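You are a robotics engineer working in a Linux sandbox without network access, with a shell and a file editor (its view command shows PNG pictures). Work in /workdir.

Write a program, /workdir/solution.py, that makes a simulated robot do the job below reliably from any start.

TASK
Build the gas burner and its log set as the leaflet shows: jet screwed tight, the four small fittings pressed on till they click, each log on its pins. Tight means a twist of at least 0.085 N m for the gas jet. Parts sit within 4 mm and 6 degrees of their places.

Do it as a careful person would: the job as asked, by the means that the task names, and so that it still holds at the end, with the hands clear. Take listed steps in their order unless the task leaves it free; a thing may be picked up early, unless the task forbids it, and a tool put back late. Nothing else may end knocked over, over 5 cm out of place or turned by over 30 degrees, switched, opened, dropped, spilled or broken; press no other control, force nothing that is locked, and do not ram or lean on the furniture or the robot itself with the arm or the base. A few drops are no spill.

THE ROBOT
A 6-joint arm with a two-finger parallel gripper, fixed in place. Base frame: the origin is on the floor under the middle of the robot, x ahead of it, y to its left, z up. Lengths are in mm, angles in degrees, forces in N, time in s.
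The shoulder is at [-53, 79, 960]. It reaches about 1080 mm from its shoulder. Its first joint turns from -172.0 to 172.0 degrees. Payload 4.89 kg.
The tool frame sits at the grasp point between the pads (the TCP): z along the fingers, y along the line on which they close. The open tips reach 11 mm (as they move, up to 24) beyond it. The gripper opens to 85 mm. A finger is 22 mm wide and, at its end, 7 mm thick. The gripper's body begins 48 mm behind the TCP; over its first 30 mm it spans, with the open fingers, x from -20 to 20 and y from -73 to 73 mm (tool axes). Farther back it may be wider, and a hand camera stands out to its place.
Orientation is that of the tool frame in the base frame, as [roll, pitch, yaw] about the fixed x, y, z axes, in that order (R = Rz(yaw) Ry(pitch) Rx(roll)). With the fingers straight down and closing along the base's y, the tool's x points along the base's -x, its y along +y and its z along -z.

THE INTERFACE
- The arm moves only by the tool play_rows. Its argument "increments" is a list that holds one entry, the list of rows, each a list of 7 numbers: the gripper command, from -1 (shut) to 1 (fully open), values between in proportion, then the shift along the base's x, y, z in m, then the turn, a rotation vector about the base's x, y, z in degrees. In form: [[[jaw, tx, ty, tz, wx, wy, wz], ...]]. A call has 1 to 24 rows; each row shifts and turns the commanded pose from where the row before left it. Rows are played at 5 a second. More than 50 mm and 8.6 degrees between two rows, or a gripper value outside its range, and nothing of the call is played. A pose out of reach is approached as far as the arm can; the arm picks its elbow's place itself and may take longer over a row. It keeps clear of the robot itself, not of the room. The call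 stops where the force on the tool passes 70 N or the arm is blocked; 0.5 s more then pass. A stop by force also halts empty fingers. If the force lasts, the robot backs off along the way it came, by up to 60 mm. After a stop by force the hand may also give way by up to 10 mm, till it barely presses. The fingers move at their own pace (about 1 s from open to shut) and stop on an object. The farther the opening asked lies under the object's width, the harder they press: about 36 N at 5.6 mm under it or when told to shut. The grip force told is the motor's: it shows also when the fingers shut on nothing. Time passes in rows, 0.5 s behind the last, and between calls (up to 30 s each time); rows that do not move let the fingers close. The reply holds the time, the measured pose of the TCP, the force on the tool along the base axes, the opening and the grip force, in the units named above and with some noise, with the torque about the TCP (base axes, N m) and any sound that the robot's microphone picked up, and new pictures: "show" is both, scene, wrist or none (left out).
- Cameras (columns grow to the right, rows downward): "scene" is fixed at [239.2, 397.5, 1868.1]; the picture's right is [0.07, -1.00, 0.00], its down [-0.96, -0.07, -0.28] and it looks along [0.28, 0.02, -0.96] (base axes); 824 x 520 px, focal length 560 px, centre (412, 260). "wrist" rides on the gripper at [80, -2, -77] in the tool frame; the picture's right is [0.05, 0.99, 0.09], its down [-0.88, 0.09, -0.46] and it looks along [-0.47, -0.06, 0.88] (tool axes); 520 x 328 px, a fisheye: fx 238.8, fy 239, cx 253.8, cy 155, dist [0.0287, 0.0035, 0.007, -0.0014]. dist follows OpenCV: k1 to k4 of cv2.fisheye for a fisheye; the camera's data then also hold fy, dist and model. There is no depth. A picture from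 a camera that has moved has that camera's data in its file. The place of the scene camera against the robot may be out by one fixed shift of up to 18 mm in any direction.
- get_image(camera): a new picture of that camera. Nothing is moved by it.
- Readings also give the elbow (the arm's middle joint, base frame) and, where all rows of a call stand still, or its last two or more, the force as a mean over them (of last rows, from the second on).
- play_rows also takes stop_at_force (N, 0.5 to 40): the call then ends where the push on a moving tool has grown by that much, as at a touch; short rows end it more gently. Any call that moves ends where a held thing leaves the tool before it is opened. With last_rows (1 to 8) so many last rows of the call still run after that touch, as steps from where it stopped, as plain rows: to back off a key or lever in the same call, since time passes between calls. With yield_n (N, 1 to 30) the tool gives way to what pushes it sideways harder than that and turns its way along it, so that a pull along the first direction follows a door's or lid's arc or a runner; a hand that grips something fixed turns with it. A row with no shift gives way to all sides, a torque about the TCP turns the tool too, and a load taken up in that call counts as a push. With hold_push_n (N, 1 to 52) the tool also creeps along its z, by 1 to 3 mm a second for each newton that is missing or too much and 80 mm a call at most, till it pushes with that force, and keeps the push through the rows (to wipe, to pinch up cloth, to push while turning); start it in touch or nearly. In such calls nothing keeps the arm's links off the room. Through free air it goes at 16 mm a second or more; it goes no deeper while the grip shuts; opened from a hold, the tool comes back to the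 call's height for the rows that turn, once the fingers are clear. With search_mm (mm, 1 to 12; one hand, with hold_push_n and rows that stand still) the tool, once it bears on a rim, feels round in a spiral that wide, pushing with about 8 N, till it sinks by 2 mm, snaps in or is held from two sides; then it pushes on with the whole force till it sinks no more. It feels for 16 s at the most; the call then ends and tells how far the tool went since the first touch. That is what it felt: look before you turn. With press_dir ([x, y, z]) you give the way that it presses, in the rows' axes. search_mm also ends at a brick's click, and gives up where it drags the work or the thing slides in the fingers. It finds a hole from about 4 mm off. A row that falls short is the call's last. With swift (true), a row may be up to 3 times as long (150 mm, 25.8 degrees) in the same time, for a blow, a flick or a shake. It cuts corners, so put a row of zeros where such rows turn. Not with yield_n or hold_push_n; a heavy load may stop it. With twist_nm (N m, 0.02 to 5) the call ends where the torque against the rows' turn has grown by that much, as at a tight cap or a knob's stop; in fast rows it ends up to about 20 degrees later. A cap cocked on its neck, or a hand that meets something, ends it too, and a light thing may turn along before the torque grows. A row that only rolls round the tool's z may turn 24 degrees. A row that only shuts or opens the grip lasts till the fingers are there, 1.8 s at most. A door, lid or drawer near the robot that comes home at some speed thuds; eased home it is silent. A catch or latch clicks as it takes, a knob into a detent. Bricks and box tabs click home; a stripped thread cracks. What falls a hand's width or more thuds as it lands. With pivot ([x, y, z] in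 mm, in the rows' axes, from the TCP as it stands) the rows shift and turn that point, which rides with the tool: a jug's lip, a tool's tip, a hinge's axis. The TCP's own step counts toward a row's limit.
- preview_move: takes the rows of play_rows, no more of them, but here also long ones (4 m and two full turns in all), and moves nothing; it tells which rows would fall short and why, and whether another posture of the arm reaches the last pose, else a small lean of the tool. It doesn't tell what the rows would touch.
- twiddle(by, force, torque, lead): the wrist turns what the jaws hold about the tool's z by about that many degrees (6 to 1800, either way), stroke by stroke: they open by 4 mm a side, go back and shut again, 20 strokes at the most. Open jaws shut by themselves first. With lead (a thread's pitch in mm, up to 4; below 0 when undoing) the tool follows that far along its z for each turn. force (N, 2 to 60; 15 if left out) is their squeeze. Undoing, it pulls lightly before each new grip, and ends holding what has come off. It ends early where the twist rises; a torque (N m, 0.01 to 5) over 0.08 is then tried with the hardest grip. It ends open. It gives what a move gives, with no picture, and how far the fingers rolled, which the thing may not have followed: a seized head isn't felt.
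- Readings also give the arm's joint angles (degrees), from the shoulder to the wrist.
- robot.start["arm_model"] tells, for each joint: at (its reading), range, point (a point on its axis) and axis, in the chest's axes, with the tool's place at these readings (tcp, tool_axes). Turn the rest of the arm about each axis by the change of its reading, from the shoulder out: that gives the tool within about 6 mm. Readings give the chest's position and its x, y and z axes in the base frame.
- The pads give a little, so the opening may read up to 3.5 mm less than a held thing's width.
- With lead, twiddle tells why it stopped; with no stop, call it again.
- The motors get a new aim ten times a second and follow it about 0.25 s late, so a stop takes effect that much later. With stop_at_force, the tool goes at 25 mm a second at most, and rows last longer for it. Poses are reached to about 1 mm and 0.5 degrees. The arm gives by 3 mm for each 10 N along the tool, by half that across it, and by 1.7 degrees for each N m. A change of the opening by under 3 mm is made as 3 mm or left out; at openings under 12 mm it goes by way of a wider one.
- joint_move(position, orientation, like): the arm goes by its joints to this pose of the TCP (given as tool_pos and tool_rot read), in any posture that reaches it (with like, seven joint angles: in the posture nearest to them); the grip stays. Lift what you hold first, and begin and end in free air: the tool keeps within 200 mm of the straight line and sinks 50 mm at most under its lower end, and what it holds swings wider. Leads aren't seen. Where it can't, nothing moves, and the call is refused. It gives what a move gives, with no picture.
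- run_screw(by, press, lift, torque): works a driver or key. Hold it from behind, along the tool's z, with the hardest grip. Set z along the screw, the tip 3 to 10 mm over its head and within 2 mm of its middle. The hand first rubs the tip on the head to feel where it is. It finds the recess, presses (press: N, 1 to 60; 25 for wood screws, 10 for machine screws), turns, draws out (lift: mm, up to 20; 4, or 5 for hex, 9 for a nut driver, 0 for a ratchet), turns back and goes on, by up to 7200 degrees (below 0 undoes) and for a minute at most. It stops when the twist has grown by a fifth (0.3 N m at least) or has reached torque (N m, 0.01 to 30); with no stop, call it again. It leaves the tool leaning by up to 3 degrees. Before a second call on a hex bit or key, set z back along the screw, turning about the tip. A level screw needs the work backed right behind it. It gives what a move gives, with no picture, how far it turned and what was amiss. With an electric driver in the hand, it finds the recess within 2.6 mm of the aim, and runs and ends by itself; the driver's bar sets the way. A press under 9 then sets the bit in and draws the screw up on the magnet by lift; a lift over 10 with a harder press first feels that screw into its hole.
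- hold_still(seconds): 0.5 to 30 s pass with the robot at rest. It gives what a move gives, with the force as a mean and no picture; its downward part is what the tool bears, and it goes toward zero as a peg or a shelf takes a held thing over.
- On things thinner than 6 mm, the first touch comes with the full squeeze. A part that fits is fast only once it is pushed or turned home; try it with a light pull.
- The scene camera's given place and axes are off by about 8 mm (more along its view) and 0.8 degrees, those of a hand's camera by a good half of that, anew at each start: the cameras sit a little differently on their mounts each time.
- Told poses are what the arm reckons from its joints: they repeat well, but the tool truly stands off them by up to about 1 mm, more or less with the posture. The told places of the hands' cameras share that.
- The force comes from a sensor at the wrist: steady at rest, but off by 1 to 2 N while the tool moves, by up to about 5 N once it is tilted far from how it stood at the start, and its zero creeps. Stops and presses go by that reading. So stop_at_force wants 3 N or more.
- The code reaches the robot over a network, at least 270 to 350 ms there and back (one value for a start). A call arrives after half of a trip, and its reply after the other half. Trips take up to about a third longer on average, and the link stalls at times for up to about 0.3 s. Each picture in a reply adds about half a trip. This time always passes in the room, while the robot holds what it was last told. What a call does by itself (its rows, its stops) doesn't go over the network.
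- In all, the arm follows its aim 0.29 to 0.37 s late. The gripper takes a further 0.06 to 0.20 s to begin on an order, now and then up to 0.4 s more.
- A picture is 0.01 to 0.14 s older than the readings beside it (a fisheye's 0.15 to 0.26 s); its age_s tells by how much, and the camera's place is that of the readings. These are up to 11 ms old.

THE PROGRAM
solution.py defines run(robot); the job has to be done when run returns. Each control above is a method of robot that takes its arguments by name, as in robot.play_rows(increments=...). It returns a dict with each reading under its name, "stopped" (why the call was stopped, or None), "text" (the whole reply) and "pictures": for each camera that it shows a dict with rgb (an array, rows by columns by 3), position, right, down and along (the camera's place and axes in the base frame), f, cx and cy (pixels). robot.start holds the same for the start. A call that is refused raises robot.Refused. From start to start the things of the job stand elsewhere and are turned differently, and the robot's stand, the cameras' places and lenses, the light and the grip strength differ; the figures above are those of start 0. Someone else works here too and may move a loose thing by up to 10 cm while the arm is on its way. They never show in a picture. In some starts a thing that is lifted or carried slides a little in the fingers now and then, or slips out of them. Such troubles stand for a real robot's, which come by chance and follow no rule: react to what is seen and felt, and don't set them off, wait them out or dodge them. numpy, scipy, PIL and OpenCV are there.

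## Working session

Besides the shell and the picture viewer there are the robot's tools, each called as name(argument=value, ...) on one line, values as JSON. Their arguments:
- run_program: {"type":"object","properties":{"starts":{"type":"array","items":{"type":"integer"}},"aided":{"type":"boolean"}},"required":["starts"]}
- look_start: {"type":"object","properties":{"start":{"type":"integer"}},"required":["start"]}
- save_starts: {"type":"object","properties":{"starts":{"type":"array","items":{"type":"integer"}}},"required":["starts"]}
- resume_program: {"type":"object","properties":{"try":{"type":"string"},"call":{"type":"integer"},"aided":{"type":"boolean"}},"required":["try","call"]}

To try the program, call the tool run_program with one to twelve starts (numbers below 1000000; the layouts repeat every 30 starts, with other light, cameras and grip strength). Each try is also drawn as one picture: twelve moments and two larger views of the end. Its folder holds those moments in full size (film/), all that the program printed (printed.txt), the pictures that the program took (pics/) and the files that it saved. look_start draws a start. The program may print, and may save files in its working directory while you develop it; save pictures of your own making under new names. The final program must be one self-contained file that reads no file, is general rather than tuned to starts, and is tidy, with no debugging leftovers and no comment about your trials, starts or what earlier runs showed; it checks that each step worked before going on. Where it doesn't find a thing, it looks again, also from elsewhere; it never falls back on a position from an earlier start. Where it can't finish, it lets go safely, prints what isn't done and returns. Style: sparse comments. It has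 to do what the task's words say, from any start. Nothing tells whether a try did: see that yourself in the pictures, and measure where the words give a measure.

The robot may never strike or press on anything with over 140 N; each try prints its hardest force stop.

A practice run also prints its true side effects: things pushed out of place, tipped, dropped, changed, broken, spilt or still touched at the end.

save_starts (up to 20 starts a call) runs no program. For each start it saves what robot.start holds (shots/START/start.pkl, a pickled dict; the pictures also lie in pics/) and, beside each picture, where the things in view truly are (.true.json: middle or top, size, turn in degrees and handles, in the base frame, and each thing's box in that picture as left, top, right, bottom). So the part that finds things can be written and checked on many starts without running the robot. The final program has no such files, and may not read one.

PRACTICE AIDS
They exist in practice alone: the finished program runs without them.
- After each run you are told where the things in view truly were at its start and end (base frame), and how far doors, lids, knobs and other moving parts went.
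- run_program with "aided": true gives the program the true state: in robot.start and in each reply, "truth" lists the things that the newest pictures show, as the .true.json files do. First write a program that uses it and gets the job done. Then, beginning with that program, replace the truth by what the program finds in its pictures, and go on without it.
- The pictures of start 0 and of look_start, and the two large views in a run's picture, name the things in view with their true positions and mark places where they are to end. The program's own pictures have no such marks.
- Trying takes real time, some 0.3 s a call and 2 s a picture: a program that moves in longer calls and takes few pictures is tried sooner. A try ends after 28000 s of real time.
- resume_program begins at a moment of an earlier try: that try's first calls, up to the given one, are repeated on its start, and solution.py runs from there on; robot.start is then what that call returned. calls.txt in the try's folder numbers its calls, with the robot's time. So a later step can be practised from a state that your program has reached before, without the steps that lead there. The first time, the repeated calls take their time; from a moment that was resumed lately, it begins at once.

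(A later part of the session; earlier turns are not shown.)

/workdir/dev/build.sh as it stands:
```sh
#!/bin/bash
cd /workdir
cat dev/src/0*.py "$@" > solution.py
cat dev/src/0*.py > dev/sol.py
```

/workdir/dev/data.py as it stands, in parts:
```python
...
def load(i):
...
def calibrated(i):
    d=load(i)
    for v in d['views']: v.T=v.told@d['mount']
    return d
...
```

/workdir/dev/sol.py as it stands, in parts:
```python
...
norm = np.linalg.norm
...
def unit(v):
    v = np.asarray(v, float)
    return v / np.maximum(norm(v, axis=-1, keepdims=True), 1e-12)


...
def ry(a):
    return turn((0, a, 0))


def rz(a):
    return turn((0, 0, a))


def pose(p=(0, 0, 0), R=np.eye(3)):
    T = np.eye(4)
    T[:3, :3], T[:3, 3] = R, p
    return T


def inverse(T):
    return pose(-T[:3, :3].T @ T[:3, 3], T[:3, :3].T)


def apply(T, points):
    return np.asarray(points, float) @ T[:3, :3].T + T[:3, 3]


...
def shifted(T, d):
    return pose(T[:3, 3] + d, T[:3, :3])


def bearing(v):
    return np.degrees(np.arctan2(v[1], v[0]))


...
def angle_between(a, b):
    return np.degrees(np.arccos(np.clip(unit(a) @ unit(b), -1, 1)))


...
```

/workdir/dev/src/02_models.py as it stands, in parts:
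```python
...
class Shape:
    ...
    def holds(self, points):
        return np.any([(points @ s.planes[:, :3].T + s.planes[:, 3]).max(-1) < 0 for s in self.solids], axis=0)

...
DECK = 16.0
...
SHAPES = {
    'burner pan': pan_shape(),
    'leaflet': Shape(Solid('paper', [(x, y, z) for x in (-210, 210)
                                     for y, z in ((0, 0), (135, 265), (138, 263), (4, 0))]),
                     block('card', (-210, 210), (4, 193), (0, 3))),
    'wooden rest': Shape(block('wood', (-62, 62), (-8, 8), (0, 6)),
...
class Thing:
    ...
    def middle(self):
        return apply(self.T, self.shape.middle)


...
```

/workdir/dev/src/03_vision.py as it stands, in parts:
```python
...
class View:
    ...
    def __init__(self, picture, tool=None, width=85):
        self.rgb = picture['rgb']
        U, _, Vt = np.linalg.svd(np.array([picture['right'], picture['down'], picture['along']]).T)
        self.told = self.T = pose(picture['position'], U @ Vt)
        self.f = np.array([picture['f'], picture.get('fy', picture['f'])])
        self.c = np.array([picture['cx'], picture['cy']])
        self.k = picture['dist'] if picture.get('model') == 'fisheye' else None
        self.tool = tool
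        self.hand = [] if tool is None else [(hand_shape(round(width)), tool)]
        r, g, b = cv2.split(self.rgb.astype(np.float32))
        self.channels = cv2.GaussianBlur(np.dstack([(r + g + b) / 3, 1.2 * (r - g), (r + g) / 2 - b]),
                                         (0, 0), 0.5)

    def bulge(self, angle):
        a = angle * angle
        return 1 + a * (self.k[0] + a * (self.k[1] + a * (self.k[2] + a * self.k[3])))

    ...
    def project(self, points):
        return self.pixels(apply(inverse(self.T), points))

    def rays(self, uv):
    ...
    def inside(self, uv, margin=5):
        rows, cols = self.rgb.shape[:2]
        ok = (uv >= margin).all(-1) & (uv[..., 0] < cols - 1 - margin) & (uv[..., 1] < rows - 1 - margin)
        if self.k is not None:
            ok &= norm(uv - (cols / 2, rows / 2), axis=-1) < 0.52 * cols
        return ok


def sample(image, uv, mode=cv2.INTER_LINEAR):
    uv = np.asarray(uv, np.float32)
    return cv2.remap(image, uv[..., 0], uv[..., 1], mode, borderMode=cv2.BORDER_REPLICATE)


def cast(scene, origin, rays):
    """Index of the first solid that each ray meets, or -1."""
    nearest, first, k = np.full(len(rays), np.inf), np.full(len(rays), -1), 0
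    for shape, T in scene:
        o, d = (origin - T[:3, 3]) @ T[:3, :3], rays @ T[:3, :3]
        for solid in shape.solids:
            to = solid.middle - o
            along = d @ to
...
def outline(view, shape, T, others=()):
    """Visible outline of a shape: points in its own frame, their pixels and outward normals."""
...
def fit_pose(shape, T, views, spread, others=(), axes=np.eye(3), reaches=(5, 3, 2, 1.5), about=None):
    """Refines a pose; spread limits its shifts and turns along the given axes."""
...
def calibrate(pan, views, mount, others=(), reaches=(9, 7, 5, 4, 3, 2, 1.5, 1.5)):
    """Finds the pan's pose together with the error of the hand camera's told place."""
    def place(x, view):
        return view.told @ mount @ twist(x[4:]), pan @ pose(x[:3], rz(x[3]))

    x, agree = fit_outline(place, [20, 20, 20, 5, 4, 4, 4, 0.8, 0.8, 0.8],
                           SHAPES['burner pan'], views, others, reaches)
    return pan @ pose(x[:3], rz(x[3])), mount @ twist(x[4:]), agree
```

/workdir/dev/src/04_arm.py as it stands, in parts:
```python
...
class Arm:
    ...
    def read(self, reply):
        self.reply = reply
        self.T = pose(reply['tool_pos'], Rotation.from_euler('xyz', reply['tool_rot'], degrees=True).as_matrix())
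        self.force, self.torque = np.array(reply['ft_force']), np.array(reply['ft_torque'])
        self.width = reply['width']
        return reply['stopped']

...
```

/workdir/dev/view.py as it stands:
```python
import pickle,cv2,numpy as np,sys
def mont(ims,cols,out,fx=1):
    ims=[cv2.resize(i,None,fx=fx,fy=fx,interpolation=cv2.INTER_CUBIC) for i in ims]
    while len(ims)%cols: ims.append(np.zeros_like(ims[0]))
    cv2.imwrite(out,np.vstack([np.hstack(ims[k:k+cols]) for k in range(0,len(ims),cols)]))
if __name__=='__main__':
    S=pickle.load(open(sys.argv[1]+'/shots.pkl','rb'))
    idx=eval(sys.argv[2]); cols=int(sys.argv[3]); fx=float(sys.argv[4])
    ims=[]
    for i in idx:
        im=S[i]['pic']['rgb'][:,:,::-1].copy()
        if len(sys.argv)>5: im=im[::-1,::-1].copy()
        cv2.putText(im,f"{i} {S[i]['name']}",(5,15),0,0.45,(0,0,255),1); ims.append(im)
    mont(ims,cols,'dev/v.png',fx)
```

View /workdir/dev/v.png

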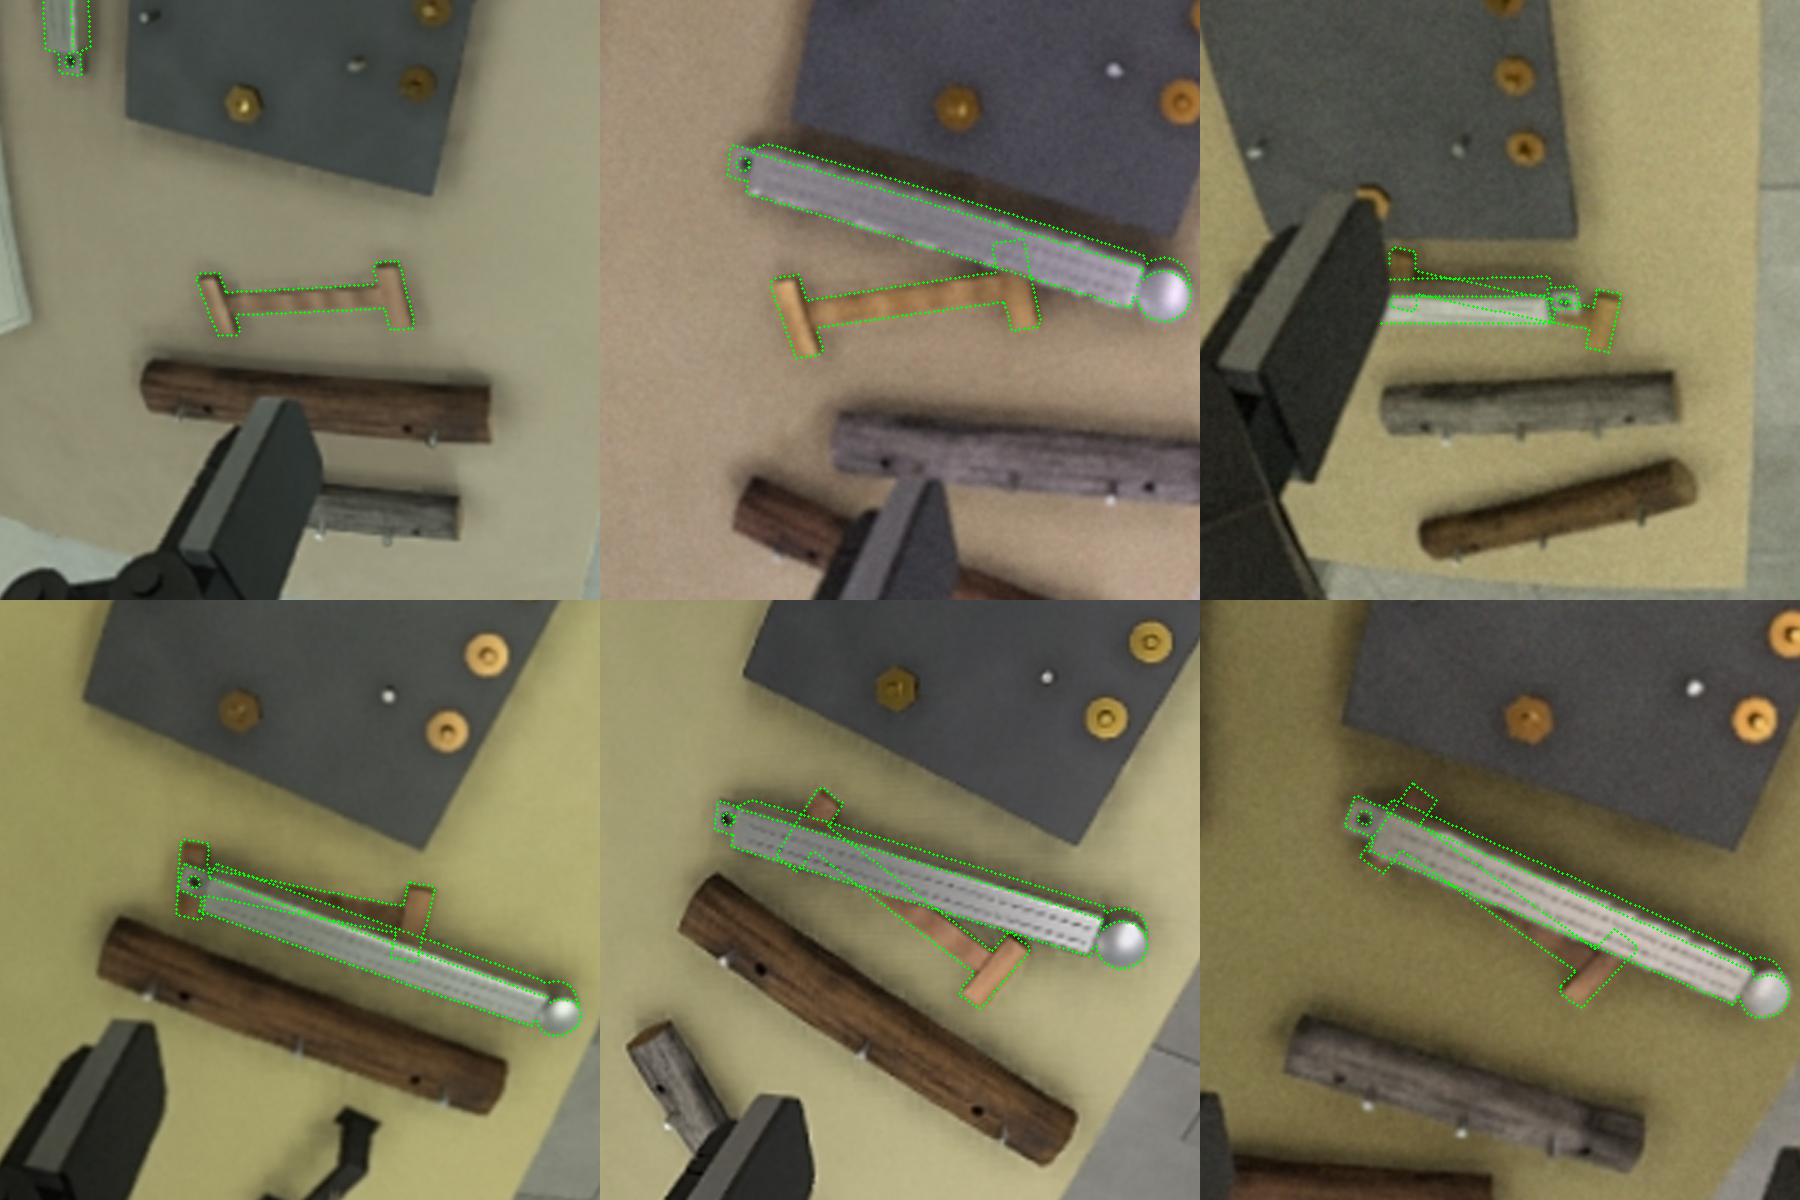

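```bash
cd /workdir && git init -q 2>/dev/null; mv dev/src/04_arm.py dev/src/05_arm.py && cat > dev/src/04_finding.py <<'EOF'
# ---------------------------------------------------------------- finding things

# Mean and spread of log brightness against the table, and of log red/green and green/blue against the pan.
TONES = {
    'white': ((0.28, 0.03, 0.07), (0.22, 0.03, 0.04)),
    'shine': ((0.06, 0.01, 0.04), (0.22, 0.025, 0.035)),
    'paper': ((-0.05, 0.03, 0.08), (0.35, 0.03, 0.045)),
    'ash': ((-0.40, 0.07, 0.09), (0.25, 0.035, 0.045)),
    'pan': ((-0.55, 0.0, 0.0), (0.17, 0.02, 0.025)),
    'iron': ((-1.0, 0.04, 0.05), (0.22, 0.04, 0.06)),
    'oak': ((-0.79, 0.27, 0.30), (0.24, 0.05, 0.10)),
    'wood': ((-0.15, 0.23, 0.30), (0.22, 0.05, 0.11)),
    'brass': ((-0.50, 0.26, 0.72), (0.36, 0.08, 0.22)),
    'copper': ((-0.59, 0.55, 0.57), (0.34, 0.12, 0.22)),
    'red': ((-0.59, 0.96, 0.09), (0.25, 0.16, 0.20)),
}


class Palette:
    """Tells the kit's materials from the table, in the light and colour cast of this camera."""

    def __init__(self, pan, views):
        around = np.stack(np.meshgrid(np.arange(-190, 191, 5.0), np.arange(-140, 141, 5.0), [DECK]), -1)
        beyond = np.maximum(abs(around[..., 0]) - 155, abs(around[..., 1]) - 107)
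        deck, table = [np.median(np.vstack([v.shades_at(apply(pan, around[zone])) for v in views]), axis=0)
                       for zone in (beyond < -10, beyond > 20)]
        self.neutral, self.table = deck * (0, 1, 1), (table - deck) * (0, 1, 1)
        self.level = table[0]

    def chance(self, view, tone):
        """Per pixel, how likely it shows this material (or the table)."""
        if tone not in view.chances:
            def density(shades, mean, spread):
                d = (((shades - np.float32(mean)) / np.float32(spread)) ** 2).sum(2)
                return (1 + d / 12) ** -7.5 / np.prod(spread)

            shades = view.shades - np.float32(self.neutral)
            plain = (abs(shades[..., 1:] - self.table[1:]) < (0.035, 0.05)).all(2) & (view.mask() > 0)
            shades[..., 0] -= np.percentile(shades[plain, 0], 60) if plain.sum() > 3000 else self.level
            table = density(shades, self.table, (0.15, 0.025, 0.04)) \
                + 0.2 * density(shades, self.table - (0.35, 0, 0), (0.2, 0.03, 0.055))
            kinds = {name: 0.3 * density(shades, *TONES[name]) for name in TONES}
            own = table if tone == 'table' else kinds[tone]
            rival = 0.1 * (sum(kinds.values()) - (0 if tone == 'table' else own)) + (0 if tone == 'table' else table)
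            view.chances[tone] = np.float32(own / (own + rival + 0.5))
        return view.chances[tone]


class Chart:
    """A level grid onto which pictures are laid."""

    def __init__(self, centre, half, step):
        axis = np.arange(-half, half + step / 2, step, dtype=np.float32)
        self.xy, self.step = np.dstack(np.meshgrid(axis + centre[0], axis + centre[1])), step

    def lay(self, views, images, masks, height):
        """The mean of the images on the plane at this height; zero where none sees it."""
        points = np.dstack([self.xy, np.full(self.xy.shape[:2], height)])
        total, weights = 0, 0.02
        for view, image, mask in zip(views, images, masks):
            uv = view.project(points)
            weight = sample(mask, uv / 2) * unit(points - view.T[:3, 3])[..., 2] ** 4
            total, weights = total + sample(image, uv) * weight[..., None], weights + weight
        return np.float32(total / weights[..., None])

    def peaks(self, score, count, apart):
        score = score.copy()
        for _ in range(count):
            at = np.unravel_index(score.argmax(), score.shape)
            yield at, score[at]
            score[norm(self.xy - self.xy[at], axis=2) < apart] = -9


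def resting(name, R):
    """The pose of a part that is turned by R, lies on the plane z = 0 and has its middle over the origin."""
    shape = SHAPES[name]
    return pose([*-(R @ shape.middle)[:2], -(shape.points @ R.T)[:, 2].min()], R)


LIES = {
    'gas jet': [np.eye(3), ry(90)],
    'igniter button': [np.eye(3), ry(90), ry(180)],
    'pilot hood': [ry(89), np.eye(3)],
    'spark electrode': [ry(90), np.eye(3)],
    'flame sensor': [ry(101), np.eye(3)],
}


@lru_cache(None)
def stencils(name, way, step):
    """Height of a part's widest section, and for each yaw that section and the rim round it."""
    shape, lie = SHAPES[name], resting(name, LIES.get(name, [np.eye(3)])[way])
    n = int((norm(apply(lie, shape.points)[:, :2], axis=1).max() + 14) / step)
    grid = np.dstack(np.meshgrid(*[np.arange(-n, n + 1) * step] * 2))

    def section(T, height):
        return shape.holds(apply(inverse(T), np.dstack([grid, np.full(grid.shape[:2], height)])))

    heights = np.arange(2.0, 54, 2)
    areas = np.array([section(lie, h).sum() for h in heights])
    height = heights[areas > 0.93 * areas.max()].mean()
    upright = abs(lie[2, 2]) > 0.9
    span = 1 if name in LIES and upright else 360 if name in LIES or name in ('burner bar', 'leaflet') else 180
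    out = []
    for yaw in np.arange(0, span, 15 if name in LIES else 5):
        inside = section(pose(R=rz(yaw)) @ lie, height)
        away = cv2.distanceTransform(np.uint8(~inside), cv2.DIST_L2, 5) * step
        rim = (away > 3.5) & (away < 12)
        out.append((pose(R=rz(yaw)) @ lie, np.float32(inside / inside.sum()), np.float32(rim / rim.sum())))
    return height, out


def match(chart, name, way, floor, layer):
    """Candidate poses of a part; layer(height) tells where it looks like the part and like its surroundings."""
    height, turns = stencils(name, way, chart.step)
    like, unlike = cv2.split(layer(floor + height))
    best, which = np.full(like.shape, -9, np.float32), np.zeros(like.shape, int)
    for k, (_, inside, rim) in enumerate(turns):
        score = cv2.filter2D(like, -1, inside, borderType=0) + cv2.filter2D(unlike, -1, rim, borderType=0)
        which[score > best] = k
        best = np.maximum(best, score)
    for at, score in chart.peaks(best, 3, max(12, 0.3 * SHAPES[name].radius)):
        yield shifted(turns[which[at]][0], [*chart.xy[at], floor]), score


def find_pan(views, centre):
    """The pan's pose and the camera's error, from a dark oblong with a light rim."""
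    chart, images = Chart(centre, 560, 6), []
    for view in views:
        light = view.shades[..., 0] - np.percentile(view.shades[view.mask() > 0, 0], 70)
        dark = np.clip((-0.3 - light) / 0.15, -1, 1)
        images.append(np.dstack([dark, -dark]))
    masks = [v.mask() for v in views]
    found = []
    for T, _ in match(chart, 'burner pan', 0, centre[2], lambda z: chart.lay(views, images, masks, z)):
        for flip in (0, 180):
            found.append(calibrate(T @ pose(R=rz(flip)), views, np.eye(4)))
    return max(found, key=lambda f: f[2])


def likeness(thing, views, palette, others=()):
    """The share of a thing's rim that has its colour."""
    votes = [np.zeros(1)]
    for view in views:
        _, uv, normals, tones = outline(view, thing.shape, thing.T, others)
        own = tones == thing.shape.tone
        if own.any():
            votes.append(sample(palette.chance(view, thing.shape.tone), (uv - 2 * normals)[None, own])[0])
    return np.concatenate(votes).mean()


def settle(thing, views, others=(), spread=6.0, reaches=(4, 3, 2, 1.5)):
    """Refines the pose of a thing that lies still; returns the share of its outline that agrees."""
    loose = thing.name == 'burner bar'
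    axes = rz(bearing(thing.T[:3, 0])) if loose else np.eye(3)
    thing.T, agree = fit_pose(thing.shape, thing.T, views, [spread, spread, 3 if loose else 0.05, 4 if loose else 0.05,
                                                            1.5 if loose else 0.05, 10], others, axes, reaches)
    return agree


def find(name, views, palette, floor, centre, half, known, ways=(0,)):
    """The likeliest place of a part among what the known things leave uncovered, and its worth."""
    chart, tone = Chart(centre, half, 2 if name in LIES else 3.5), SHAPES[name].tone
    others = [(t.shape, t.T) for t in known]
    masks, images = [v.mask(others) for v in views], []
    for view in views:
        own, table = palette.chance(view, tone), palette.chance(view, 'table')
        images.append(np.dstack([own - table, 0.5 * table - own]))
    best = None, 0
    for way in ways:
        for T, score in match(chart, name, way, floor, lambda z: chart.lay(views, images, masks, z)):
            if score < 0.2:
                break
            for flip in (0, 180) if name == 'burner bar' or name in LIES and abs(T[2, 2]) < 0.9 else (0,):
                thing = Thing(name, T)
                thing.T = pose(thing.middle(), rz(flip)) @ pose(-thing.middle()) @ T
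                worth = settle(thing, views, others) * likeness(thing, views, palette, others) * min(score, 1.2)
                best = max(best, (thing, worth), key=lambda b: b[1])
    return best


EOF
python3 - <<'EOF'
p='/workdir/dev/src/03_vision.py'; s=open(p).read()
s=s.replace("""                                         (0, 0), 0.5)

    def bulge""","""                                         (0, 0), 0.5)
        r, g, b = cv2.split(np.log(cv2.GaussianBlur(self.rgb.astype(np.float32), (0, 0), 0.7) + 12))
        self.shades, self.chances = np.dstack([(r + g + b) / 3, r - g, g - b]), {}

    def bulge""")
s=s.replace("""        return ok


def sample""","""        return ok

    def mask(self, scene=None):
        \"\"\"One where neither the hand nor the scene is in the picture; at half size if a scene is given.\"\"\"
        rows, cols = self.rgb.shape[:2]
        uv = np.dstack(np.meshgrid(np.arange(0, cols, 2), np.arange(0, rows, 2)))
        free = cast([*self.hand, *(scene or ())], self.T[:3, 3], self.rays(uv).reshape(-1, 3)) < 0
        return np.float32(free.reshape(uv.shape[:2]) & self.inside(uv, 3))

    def shades_at(self, points):
        uv = self.project(points)
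        return sample(self.shades, uv[None])[0][sample(self.mask(), uv[None] / 2)[0] > 0.99]


def sample""")
s=s.replace("; at half size if a scene is given.",", at half size.").replace("scene=None","scene=()").replace("*(scene or ())","*scene")
s=s.replace("[20, 20, 20, 5, 4, 4, 4, 0.8, 0.8, 0.8]","[20, 20, 20, 5, 4, 4, 7, 0.6, 0.6, 0.6]")
open(p,'w').write(s)
p='/workdir/dev/src/04_finding.py'; s=open(p).read()
s=s.replace("""            plain = (abs(shades[..., 1:] - self.table[1:]) < (0.035, 0.05)).all(2) & (view.mask() > 0)
            shades[..., 0] -= np.percentile(shades[plain, 0], 60) if plain.sum() > 3000 else self.level
""","""            plain = shades[::2, ::2][view.mask() > 0]
            plain = plain[(abs(plain[:, 1:] - self.table[1:]) < (0.035, 0.05)).all(1), 0]
            shades[..., 0] -= np.percentile(plain, 60) if len(plain) > 800 else self.level
""")
s=s.replace("view.shades[view.mask() > 0, 0]","view.shades[::2, ::2][view.mask() > 0, 0]")
open(p,'w').write(s)
EOF
dev/build.sh; cat > dev/t_pan.py <<'EOF'
from data import *
import time
for i in range(30):
    d=load(i); t0=time.time()
    p=d['scene'][0]; o,a=np.array(p['position']),np.array(p['along']); hit=o+a*(740-o[2])/a[2]
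    pan,mount,ag=find_pan(d['views'],hit)
    tr=[t for t in d['things'] if t.name=='burner pan'][0].T
    E=inverse(tr)@pan
    print(i,E[:3,3].round(1),round(bearing(E[:3,0]),1),round(ag,2),(mount[:3,3]-d['mount'][:3,3]).round(1),round(time.time()-t0,1))
EOF
python3 dev/t_pan.py
```

```text
0 [-3.7 18.4 -3. ] 2.5 0.34 [-3.6 -5.9  0.1] 2.1
1 [54.5 53.1  4.3] 90.2 0.3 [-4.  -1.4 -5.8] 1.8
2 [-5.7 15.4  7.4] -0.4 0.38 [-2.1  4.1 -3.8] 1.9
3 [-320.1   -9.7   -2.6] 69.5 0.25 [-0.2  0.3  4.1] 1.8
4 [-91.1  23.6  20.6] -82.6 0.15 [-0.1 -0.9  5.7] 1.8
5 [-3.7 16.5 -1.3] -0.9 0.37 [-9.4  0.2  1.4] 1.9
6 [-57.    8.1   4.1] 4.7 0.2 [ 0.5 -0.5 -2. ] 1.8
7 [-5.3 18.3  1.9] -1.0 0.42 [-5.8  1.2  2.3] 1.8
8 [ 70.9  55.9 -12.2] 92.0 0.18 [-5.9  1.9 -3. ] 1.8
9 [-1.4  0.5  1.2] -0.2 0.83 [-1.6  0.1  1.3] 1.8
10 [-3.4 -0.4  0.7] -0.1 0.88 [1.6 0.3 2.2] 1.8
11 [-2.6 -1.9  7.8] 0.4 0.89 [-0.8  4.7 -5.7] 1.8
12 [-3.2  5.2  2.7] 0.7 0.67 [-2.   3.4 -3.7] 1.8
13 [-2.5  0.2  7.6] 0.2 0.89 [-0.2  3.5 -5.8] 2.0
14 [-80.2  49.9 -22.6] -90.1 0.27 [2.9 0.1 1.1] 2.0
15 [ 57.2  48.4 -20.6] 90.2 0.23 [ -3.1  -1.6 -18.6] 1.9
16 [ 61.2 -27.7 -26.9] 89.3 0.24 [1.4 0.2 1. ] 1.9
17 [13.4 32.   0.9] -178.3 0.23 [-5.7 -9.  -4.4] 1.9
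18 [1.4 3.6 9.2] 0.1 0.91 [-1.1  0.5 -8.3] 1.9
19 [-9.3  0.3 -6.5] 0.9 0.89 [-1.   3.7  9.7] 1.8
20 [-7.6 11.3 -7.9] -0.1 0.49 [-1.7  5.3  1.8] 1.8
21 [-2.4  0.8 -0.5] 0.2 0.88 [-1.2  0.7  1.7] 1.8
22 [-41.5 -10.3   7.9] 2.3 0.26 [  8.1  -4.  -12. ] 1.9
23 [-1.4  1.7  5.8] 0.4 0.9 [-2.3  3.1 -4.6] 1.9
24 [44.9 48.1  1.6] -89.9 0.24 [-2.1  1.9  3.3] 1.8
25 [-85.1 -12.3 -19.8] -90.3 0.15 [ 0.6  1.3 -9.5] 1.9
26 [-43.7  10.5   3.7] -0.1 0.41 [-8.1 -2.8 -5.9] 1.9
27 [-0.7  2.3  1.1] -0.1 0.89 [-1.3 -0.9 -1. ] 1.9
28 [-451.6  -13.5  -13.4] 95.2 0.24 [-12.6   7.2  -0.4] 1.8
29 [-427.6  -25.2  -13.9] 97.5 0.28 [ 1.3  5.  -4.8] 1.9
```

```bash
cd /workdir && python3 - <<'EOF'
p='/workdir/dev/src/04_finding.py'; s=open(p).read()
s=s.replace("""        rim = (away > 3.5) & (away < 12)
""","""        depth = cv2.distanceTransform(np.uint8(inside), cv2.DIST_L2, 5).max() * step
        rim = (away > 3 + 0.06 * depth) & (away < 10 + 0.2 * depth)
""").replace("axis=1).max() + 14) / step)","axis=1).max() * 1.12 + 12) / step)")
s=s.replace("""        light = view.shades[..., 0] - np.percentile(view.shades[::2, ::2][view.mask() > 0, 0], 70)
        dark = np.clip((-0.3 - light) / 0.15, -1, 1)
        images.append(np.dstack([dark, -dark]))
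""","""        warm = view.shades @ np.float32([1, 1.5, 1.5])
        warm = np.clip(warm - np.percentile(warm[::2, ::2][view.mask() > 0], 70), -1, 0)
        images.append(np.dstack([-warm, warm]))
""").replace("from a dark oblong with a light rim","from a dark grey oblong on a light, warm ground")
open(p,'w').write(s)
EOF
dev/build.sh; python3 dev/t_pan.py
```

```text
0 [ 1.1  3.5 -1.4] -0.5 0.84 [-2.1 -4.6  1.3] 2.4
1 [3.  4.4 6. ] 0.3 0.88 [-0.7 -1.1 -5.8] 1.9
2 [-2.8  1.8  8.3] 0.7 0.87 [-1.3  3.3 -6.2] 2.0
3 [-0.4  1.4 -0.7] -0.1 0.91 [ 1.  -2.   1.9] 2.0
4 [ 2.1  0.8 -1.9] -0.4 0.86 [ 1.2 -2.2  2. ] 2.1
5 [0.7 0.1 0. ] -0.3 0.81 [-0.1 -0.9 -0.4] 2.0
6 [0.3 2.1 4.2] 0.3 0.89 [ 0.9 -0.4 -2.9] 2.1
7 [0.7 1.  4.1] -0.2 0.87 [ 1.4 -0.6 -3.1] 2.1
8 [-3.5  1.6  3.7] 0.7 0.84 [ 0.1  2.1 -1.5] 2.0
9 [-1.9  0.5  0.9] -0.1 0.83 [-1.6  0.4  1.8] 2.0
10 [-3.8 -0.5  0.5] -0.1 0.88 [1.5 0.5 2.5] 2.0
11 [-2.9 -2.3  7.6] 0.5 0.89 [-0.9  5.1 -5.3] 2.0
12 [-3.8  2.6  5.5] 0.7 0.87 [-1.3  3.3 -3.3] 2.0
13 [-2.8  0.2  7.7] 0.2 0.89 [-0.2  3.8 -5.7] 2.0
14 [-1.1  1.3 -3.6] 0.3 0.85 [ 0.1 -1.2  4. ] 2.0
15 [ 2.7  1.4 11.4] 0.1 0.85 [ -0.2   1.5 -10.9] 2.0
16 [-5.7  0.1 -4.1] 0.4 0.89 [0.9 0.4 6.2] 2.0
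17 [ 4.7  1.8 -1.4] 0.1 0.91 [ 0.3 -5.2  0.7] 2.0
18 [1.  3.6 9. ] 0.2 0.91 [-1.1  0.8 -8. ] 2.0
19 [-10.    0.2  -6.8] 1.0 0.89 [-1.1  4.2 10.3] 2.0
20 [-5.9  2.5  3.8] 0.0 0.88 [0.1 3.5 0.7] 2.1
21 [-2.4  0.8 -0.5] 0.2 0.88 [-1.2  0.7  1.7] 2.0
22 [ 0.3 -0.1  6.9] 0.1 0.83 [ 3.1  0.9 -5.1] 2.0
23 [-1.8  1.6  5.5] 0.4 0.9 [-2.3  3.3 -4.2] 2.0
24 [-2.7  3.3  0.8] -0.1 0.9 [-2.1  2.3  0.8] 2.0
25 [0.3 2.1 9.2] 0.0 0.89 [ 1.7  1.1 -7.1] 2.0
26 [2.3 3.7 2.2] -0.1 0.82 [-1.5 -1.9 -2.7] 2.0
27 [-0.   2.3  1.4] -0.2 0.89 [-1.2 -1.2 -1.4] 1.9
28 [-8.3  4.  -0. ] 0.7 0.88 [-6.1  5.5  1.6] 1.9
29 [-1.5  2.3  6.3] 0.3 0.9 [-1.3  1.  -4.9] 1.9
```

```bash
cd /workdir && cat > dev/t_find.py <<'EOF'
from data import *
import time
ORDER=['leaflet','oak log','ash log','burner bar','grate bar','grate bar','birch log','birch log','charred log','igniter button','flame sensor','pilot hood','spark electrode','gas jet','wooden rest']
for i in eval(sys.argv[1]):
    d=calibrated(i); t0=time.time()
    pan=[t for t in d['things'] if t.name=='burner pan'][0]
    pal=Palette(pan.T,d['views']); known=[pan]; o=f'{i}: '
    for n in ORDER:
        t,w=find(n,d['views'],pal,d['table'],pan.T[:3,3],680,known)
        tr=[x for x in d['things'] if x.name==n]
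        if t is None: o+=f' {n[:5]} NONE'; continue
        known.append(t)
        if not tr: o+=f' {n[:5]} {w:.2f}?'; continue
        x=min(tr,key=lambda x:norm(x.middle()-t.middle()))
        e=norm((x.middle()-t.middle())[:2]); ax=2 if n in LIES else 0
        a=angle_between(x.T[:3,ax],t.T[:3,ax]); a=min(a,180-a) if n not in LIES and n not in('burner bar','leaflet') else a
        o+=f' {n[:5]} {w:.2f}'+(f' [{e:.0f}mm {a:.0f}deg]' if e>2.5 or a>(8 if n in LIES else 2) else '')
    print(o,round(time.time()-t0),flush=True)
EOF
python3 dev/t_find.py "range(0,6)" & python3 dev/t_find.py "range(6,12)"; wait
```

```text
0:  leafl 0.29 [5mm 0deg] oak l 0.63 ash l 0.67 burne 0.70 grate 0.98 grate 0.92 birch 0.52 birch 0.46 charr 0.99 ignit 0.97 flame 1.01 pilot 1.05 spark 0.75 gas j 0.90 woode 0.18 25
6:  leafl 0.17? oak l 0.94 ash l 0.16 burne 0.76 grate 0.91 grate 0.91 birch 0.58 birch 0.27 [10mm 0deg] charr 0.99 ignit 0.99 flame 1.02 pilot 0.87 spark 0.63 gas j 0.60 woode 0.09 26
1:  leafl 0.23? oak l 0.90 ash l 0.39 burne 0.56 grate 0.90 grate 0.87 birch 0.28 [3mm 5deg] birch 0.20 [454mm 14deg] charr 0.89 ignit 1.03 flame 1.01 pilot 0.98 spark 0.71 gas j 0.80 woode 0.31 23
7:  leafl 0.20? oak l 0.80 ash l 0.67 burne 0.48 [16mm 180deg] grate 1.00 grate 0.79 birch 0.50 birch 0.42 charr 0.93 ignit 0.98 flame 1.04 pilot 0.99 spark 0.92 gas j 0.89 woode NONE 23
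2:  leafl 0.39 [3mm 0deg] oak l 0.84 ash l 0.78 burne 0.56 grate 0.77 grate 0.69 birch 0.89 birch 0.88 charr 0.88 ignit 1.02 flame 0.82 pilot 0.83 spark 0.86 gas j 1.05 woode 0.42 23
8:  leafl 0.49 [756mm 88deg] oak l 0.90 ash l 0.46 burne 0.53 grate 0.76 grate 0.70 birch 0.52 birch 0.45 charr 0.53 ignit 0.88 flame 1.04 pilot 0.67 spark 0.71 gas j 1.03 woode 0.07 23
9:  leafl 0.14 [862mm 93deg] oak l 1.03 ash l 0.46 burne 0.63 grate 0.99 grate 0.68 birch 0.50 birch 0.44 charr 0.96 ignit 1.14 flame 0.72 [0mm 55deg] pilot 1.04 spark 0.70 gas j 0.86 woode 0.40 23
3:  leafl 0.16? oak l 0.72 ash l 0.47 burne 0.81 grate 0.54 grate 0.46 birch 0.69 birch 0.46 charr 0.85 ignit 1.11 flame 0.91 pilot 0.90 spark 0.78 gas j 0.98 woode 0.92? 24
10:  leafl 0.38? oak l 0.91 ash l 0.51 burne 0.70 grate 0.83 grate 0.84 birch 0.64 birch 0.39 charr 0.92 ignit 0.82 flame 1.07 pilot 0.84 spark 0.51 gas j 0.91 woode 0.10 [4mm 0deg] 23
4:  leafl 0.43? oak l 0.92 ash l 0.44 burne 0.68 grate 0.66 grate 0.66 birch 0.77 birch 0.59 charr 0.59 ignit 0.95 flame 1.02 pilot 0.74 spark 0.77 gas j 0.95 woode NONE 23
11:  leafl 0.23 [4mm 180deg] oak l 0.88 ash l 0.37 burne 0.66 grate 0.91 grate 0.79 birch 0.46 birch 0.34 charr 0.78 ignit 1.04 flame 1.03 pilot 0.96 spark 0.71 gas j 0.95 woode 0.16 24
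5:  leafl 0.17 [892mm 85deg] oak l 1.01 ash l 0.48 burne 0.69 [0mm 2deg] grate 0.88 grate 0.80 birch 0.24 birch 0.24 charr 1.08 ignit 1.01 flame 1.01 pilot 1.03 spark 0.52 gas j 0.82 woode 0.39 25
```

```bash
cd /workdir && cat > dev/t.py <<'EOF'
from data import *
from view import mont
ims=[]
for i,n in ((1,'birch log'),(5,'birch log'),(6,'ash log'),(7,'burner bar')):
    d=calibrated(i)
    pan=[t for t in d['things'] if t.name=='burner pan'][0]
    pal=Palette(pan.T,d['views'])
    t=[t for t in d['things'] if t.name==n][0]
    v=min(d['views'],key=lambda v:norm(v.project(t.middle())-(260,130)))
    ims+=[v.rgb[...,::-1],np.uint8(255*np.dstack([pal.chance(v,t.shape.tone)]*3)),np.uint8(255*np.dstack([pal.chance(v,'table')]*3))]
mont(ims,3,'dev/v.png',1.2)
EOF
python3 dev/t.py
```

```text
(no output)
```

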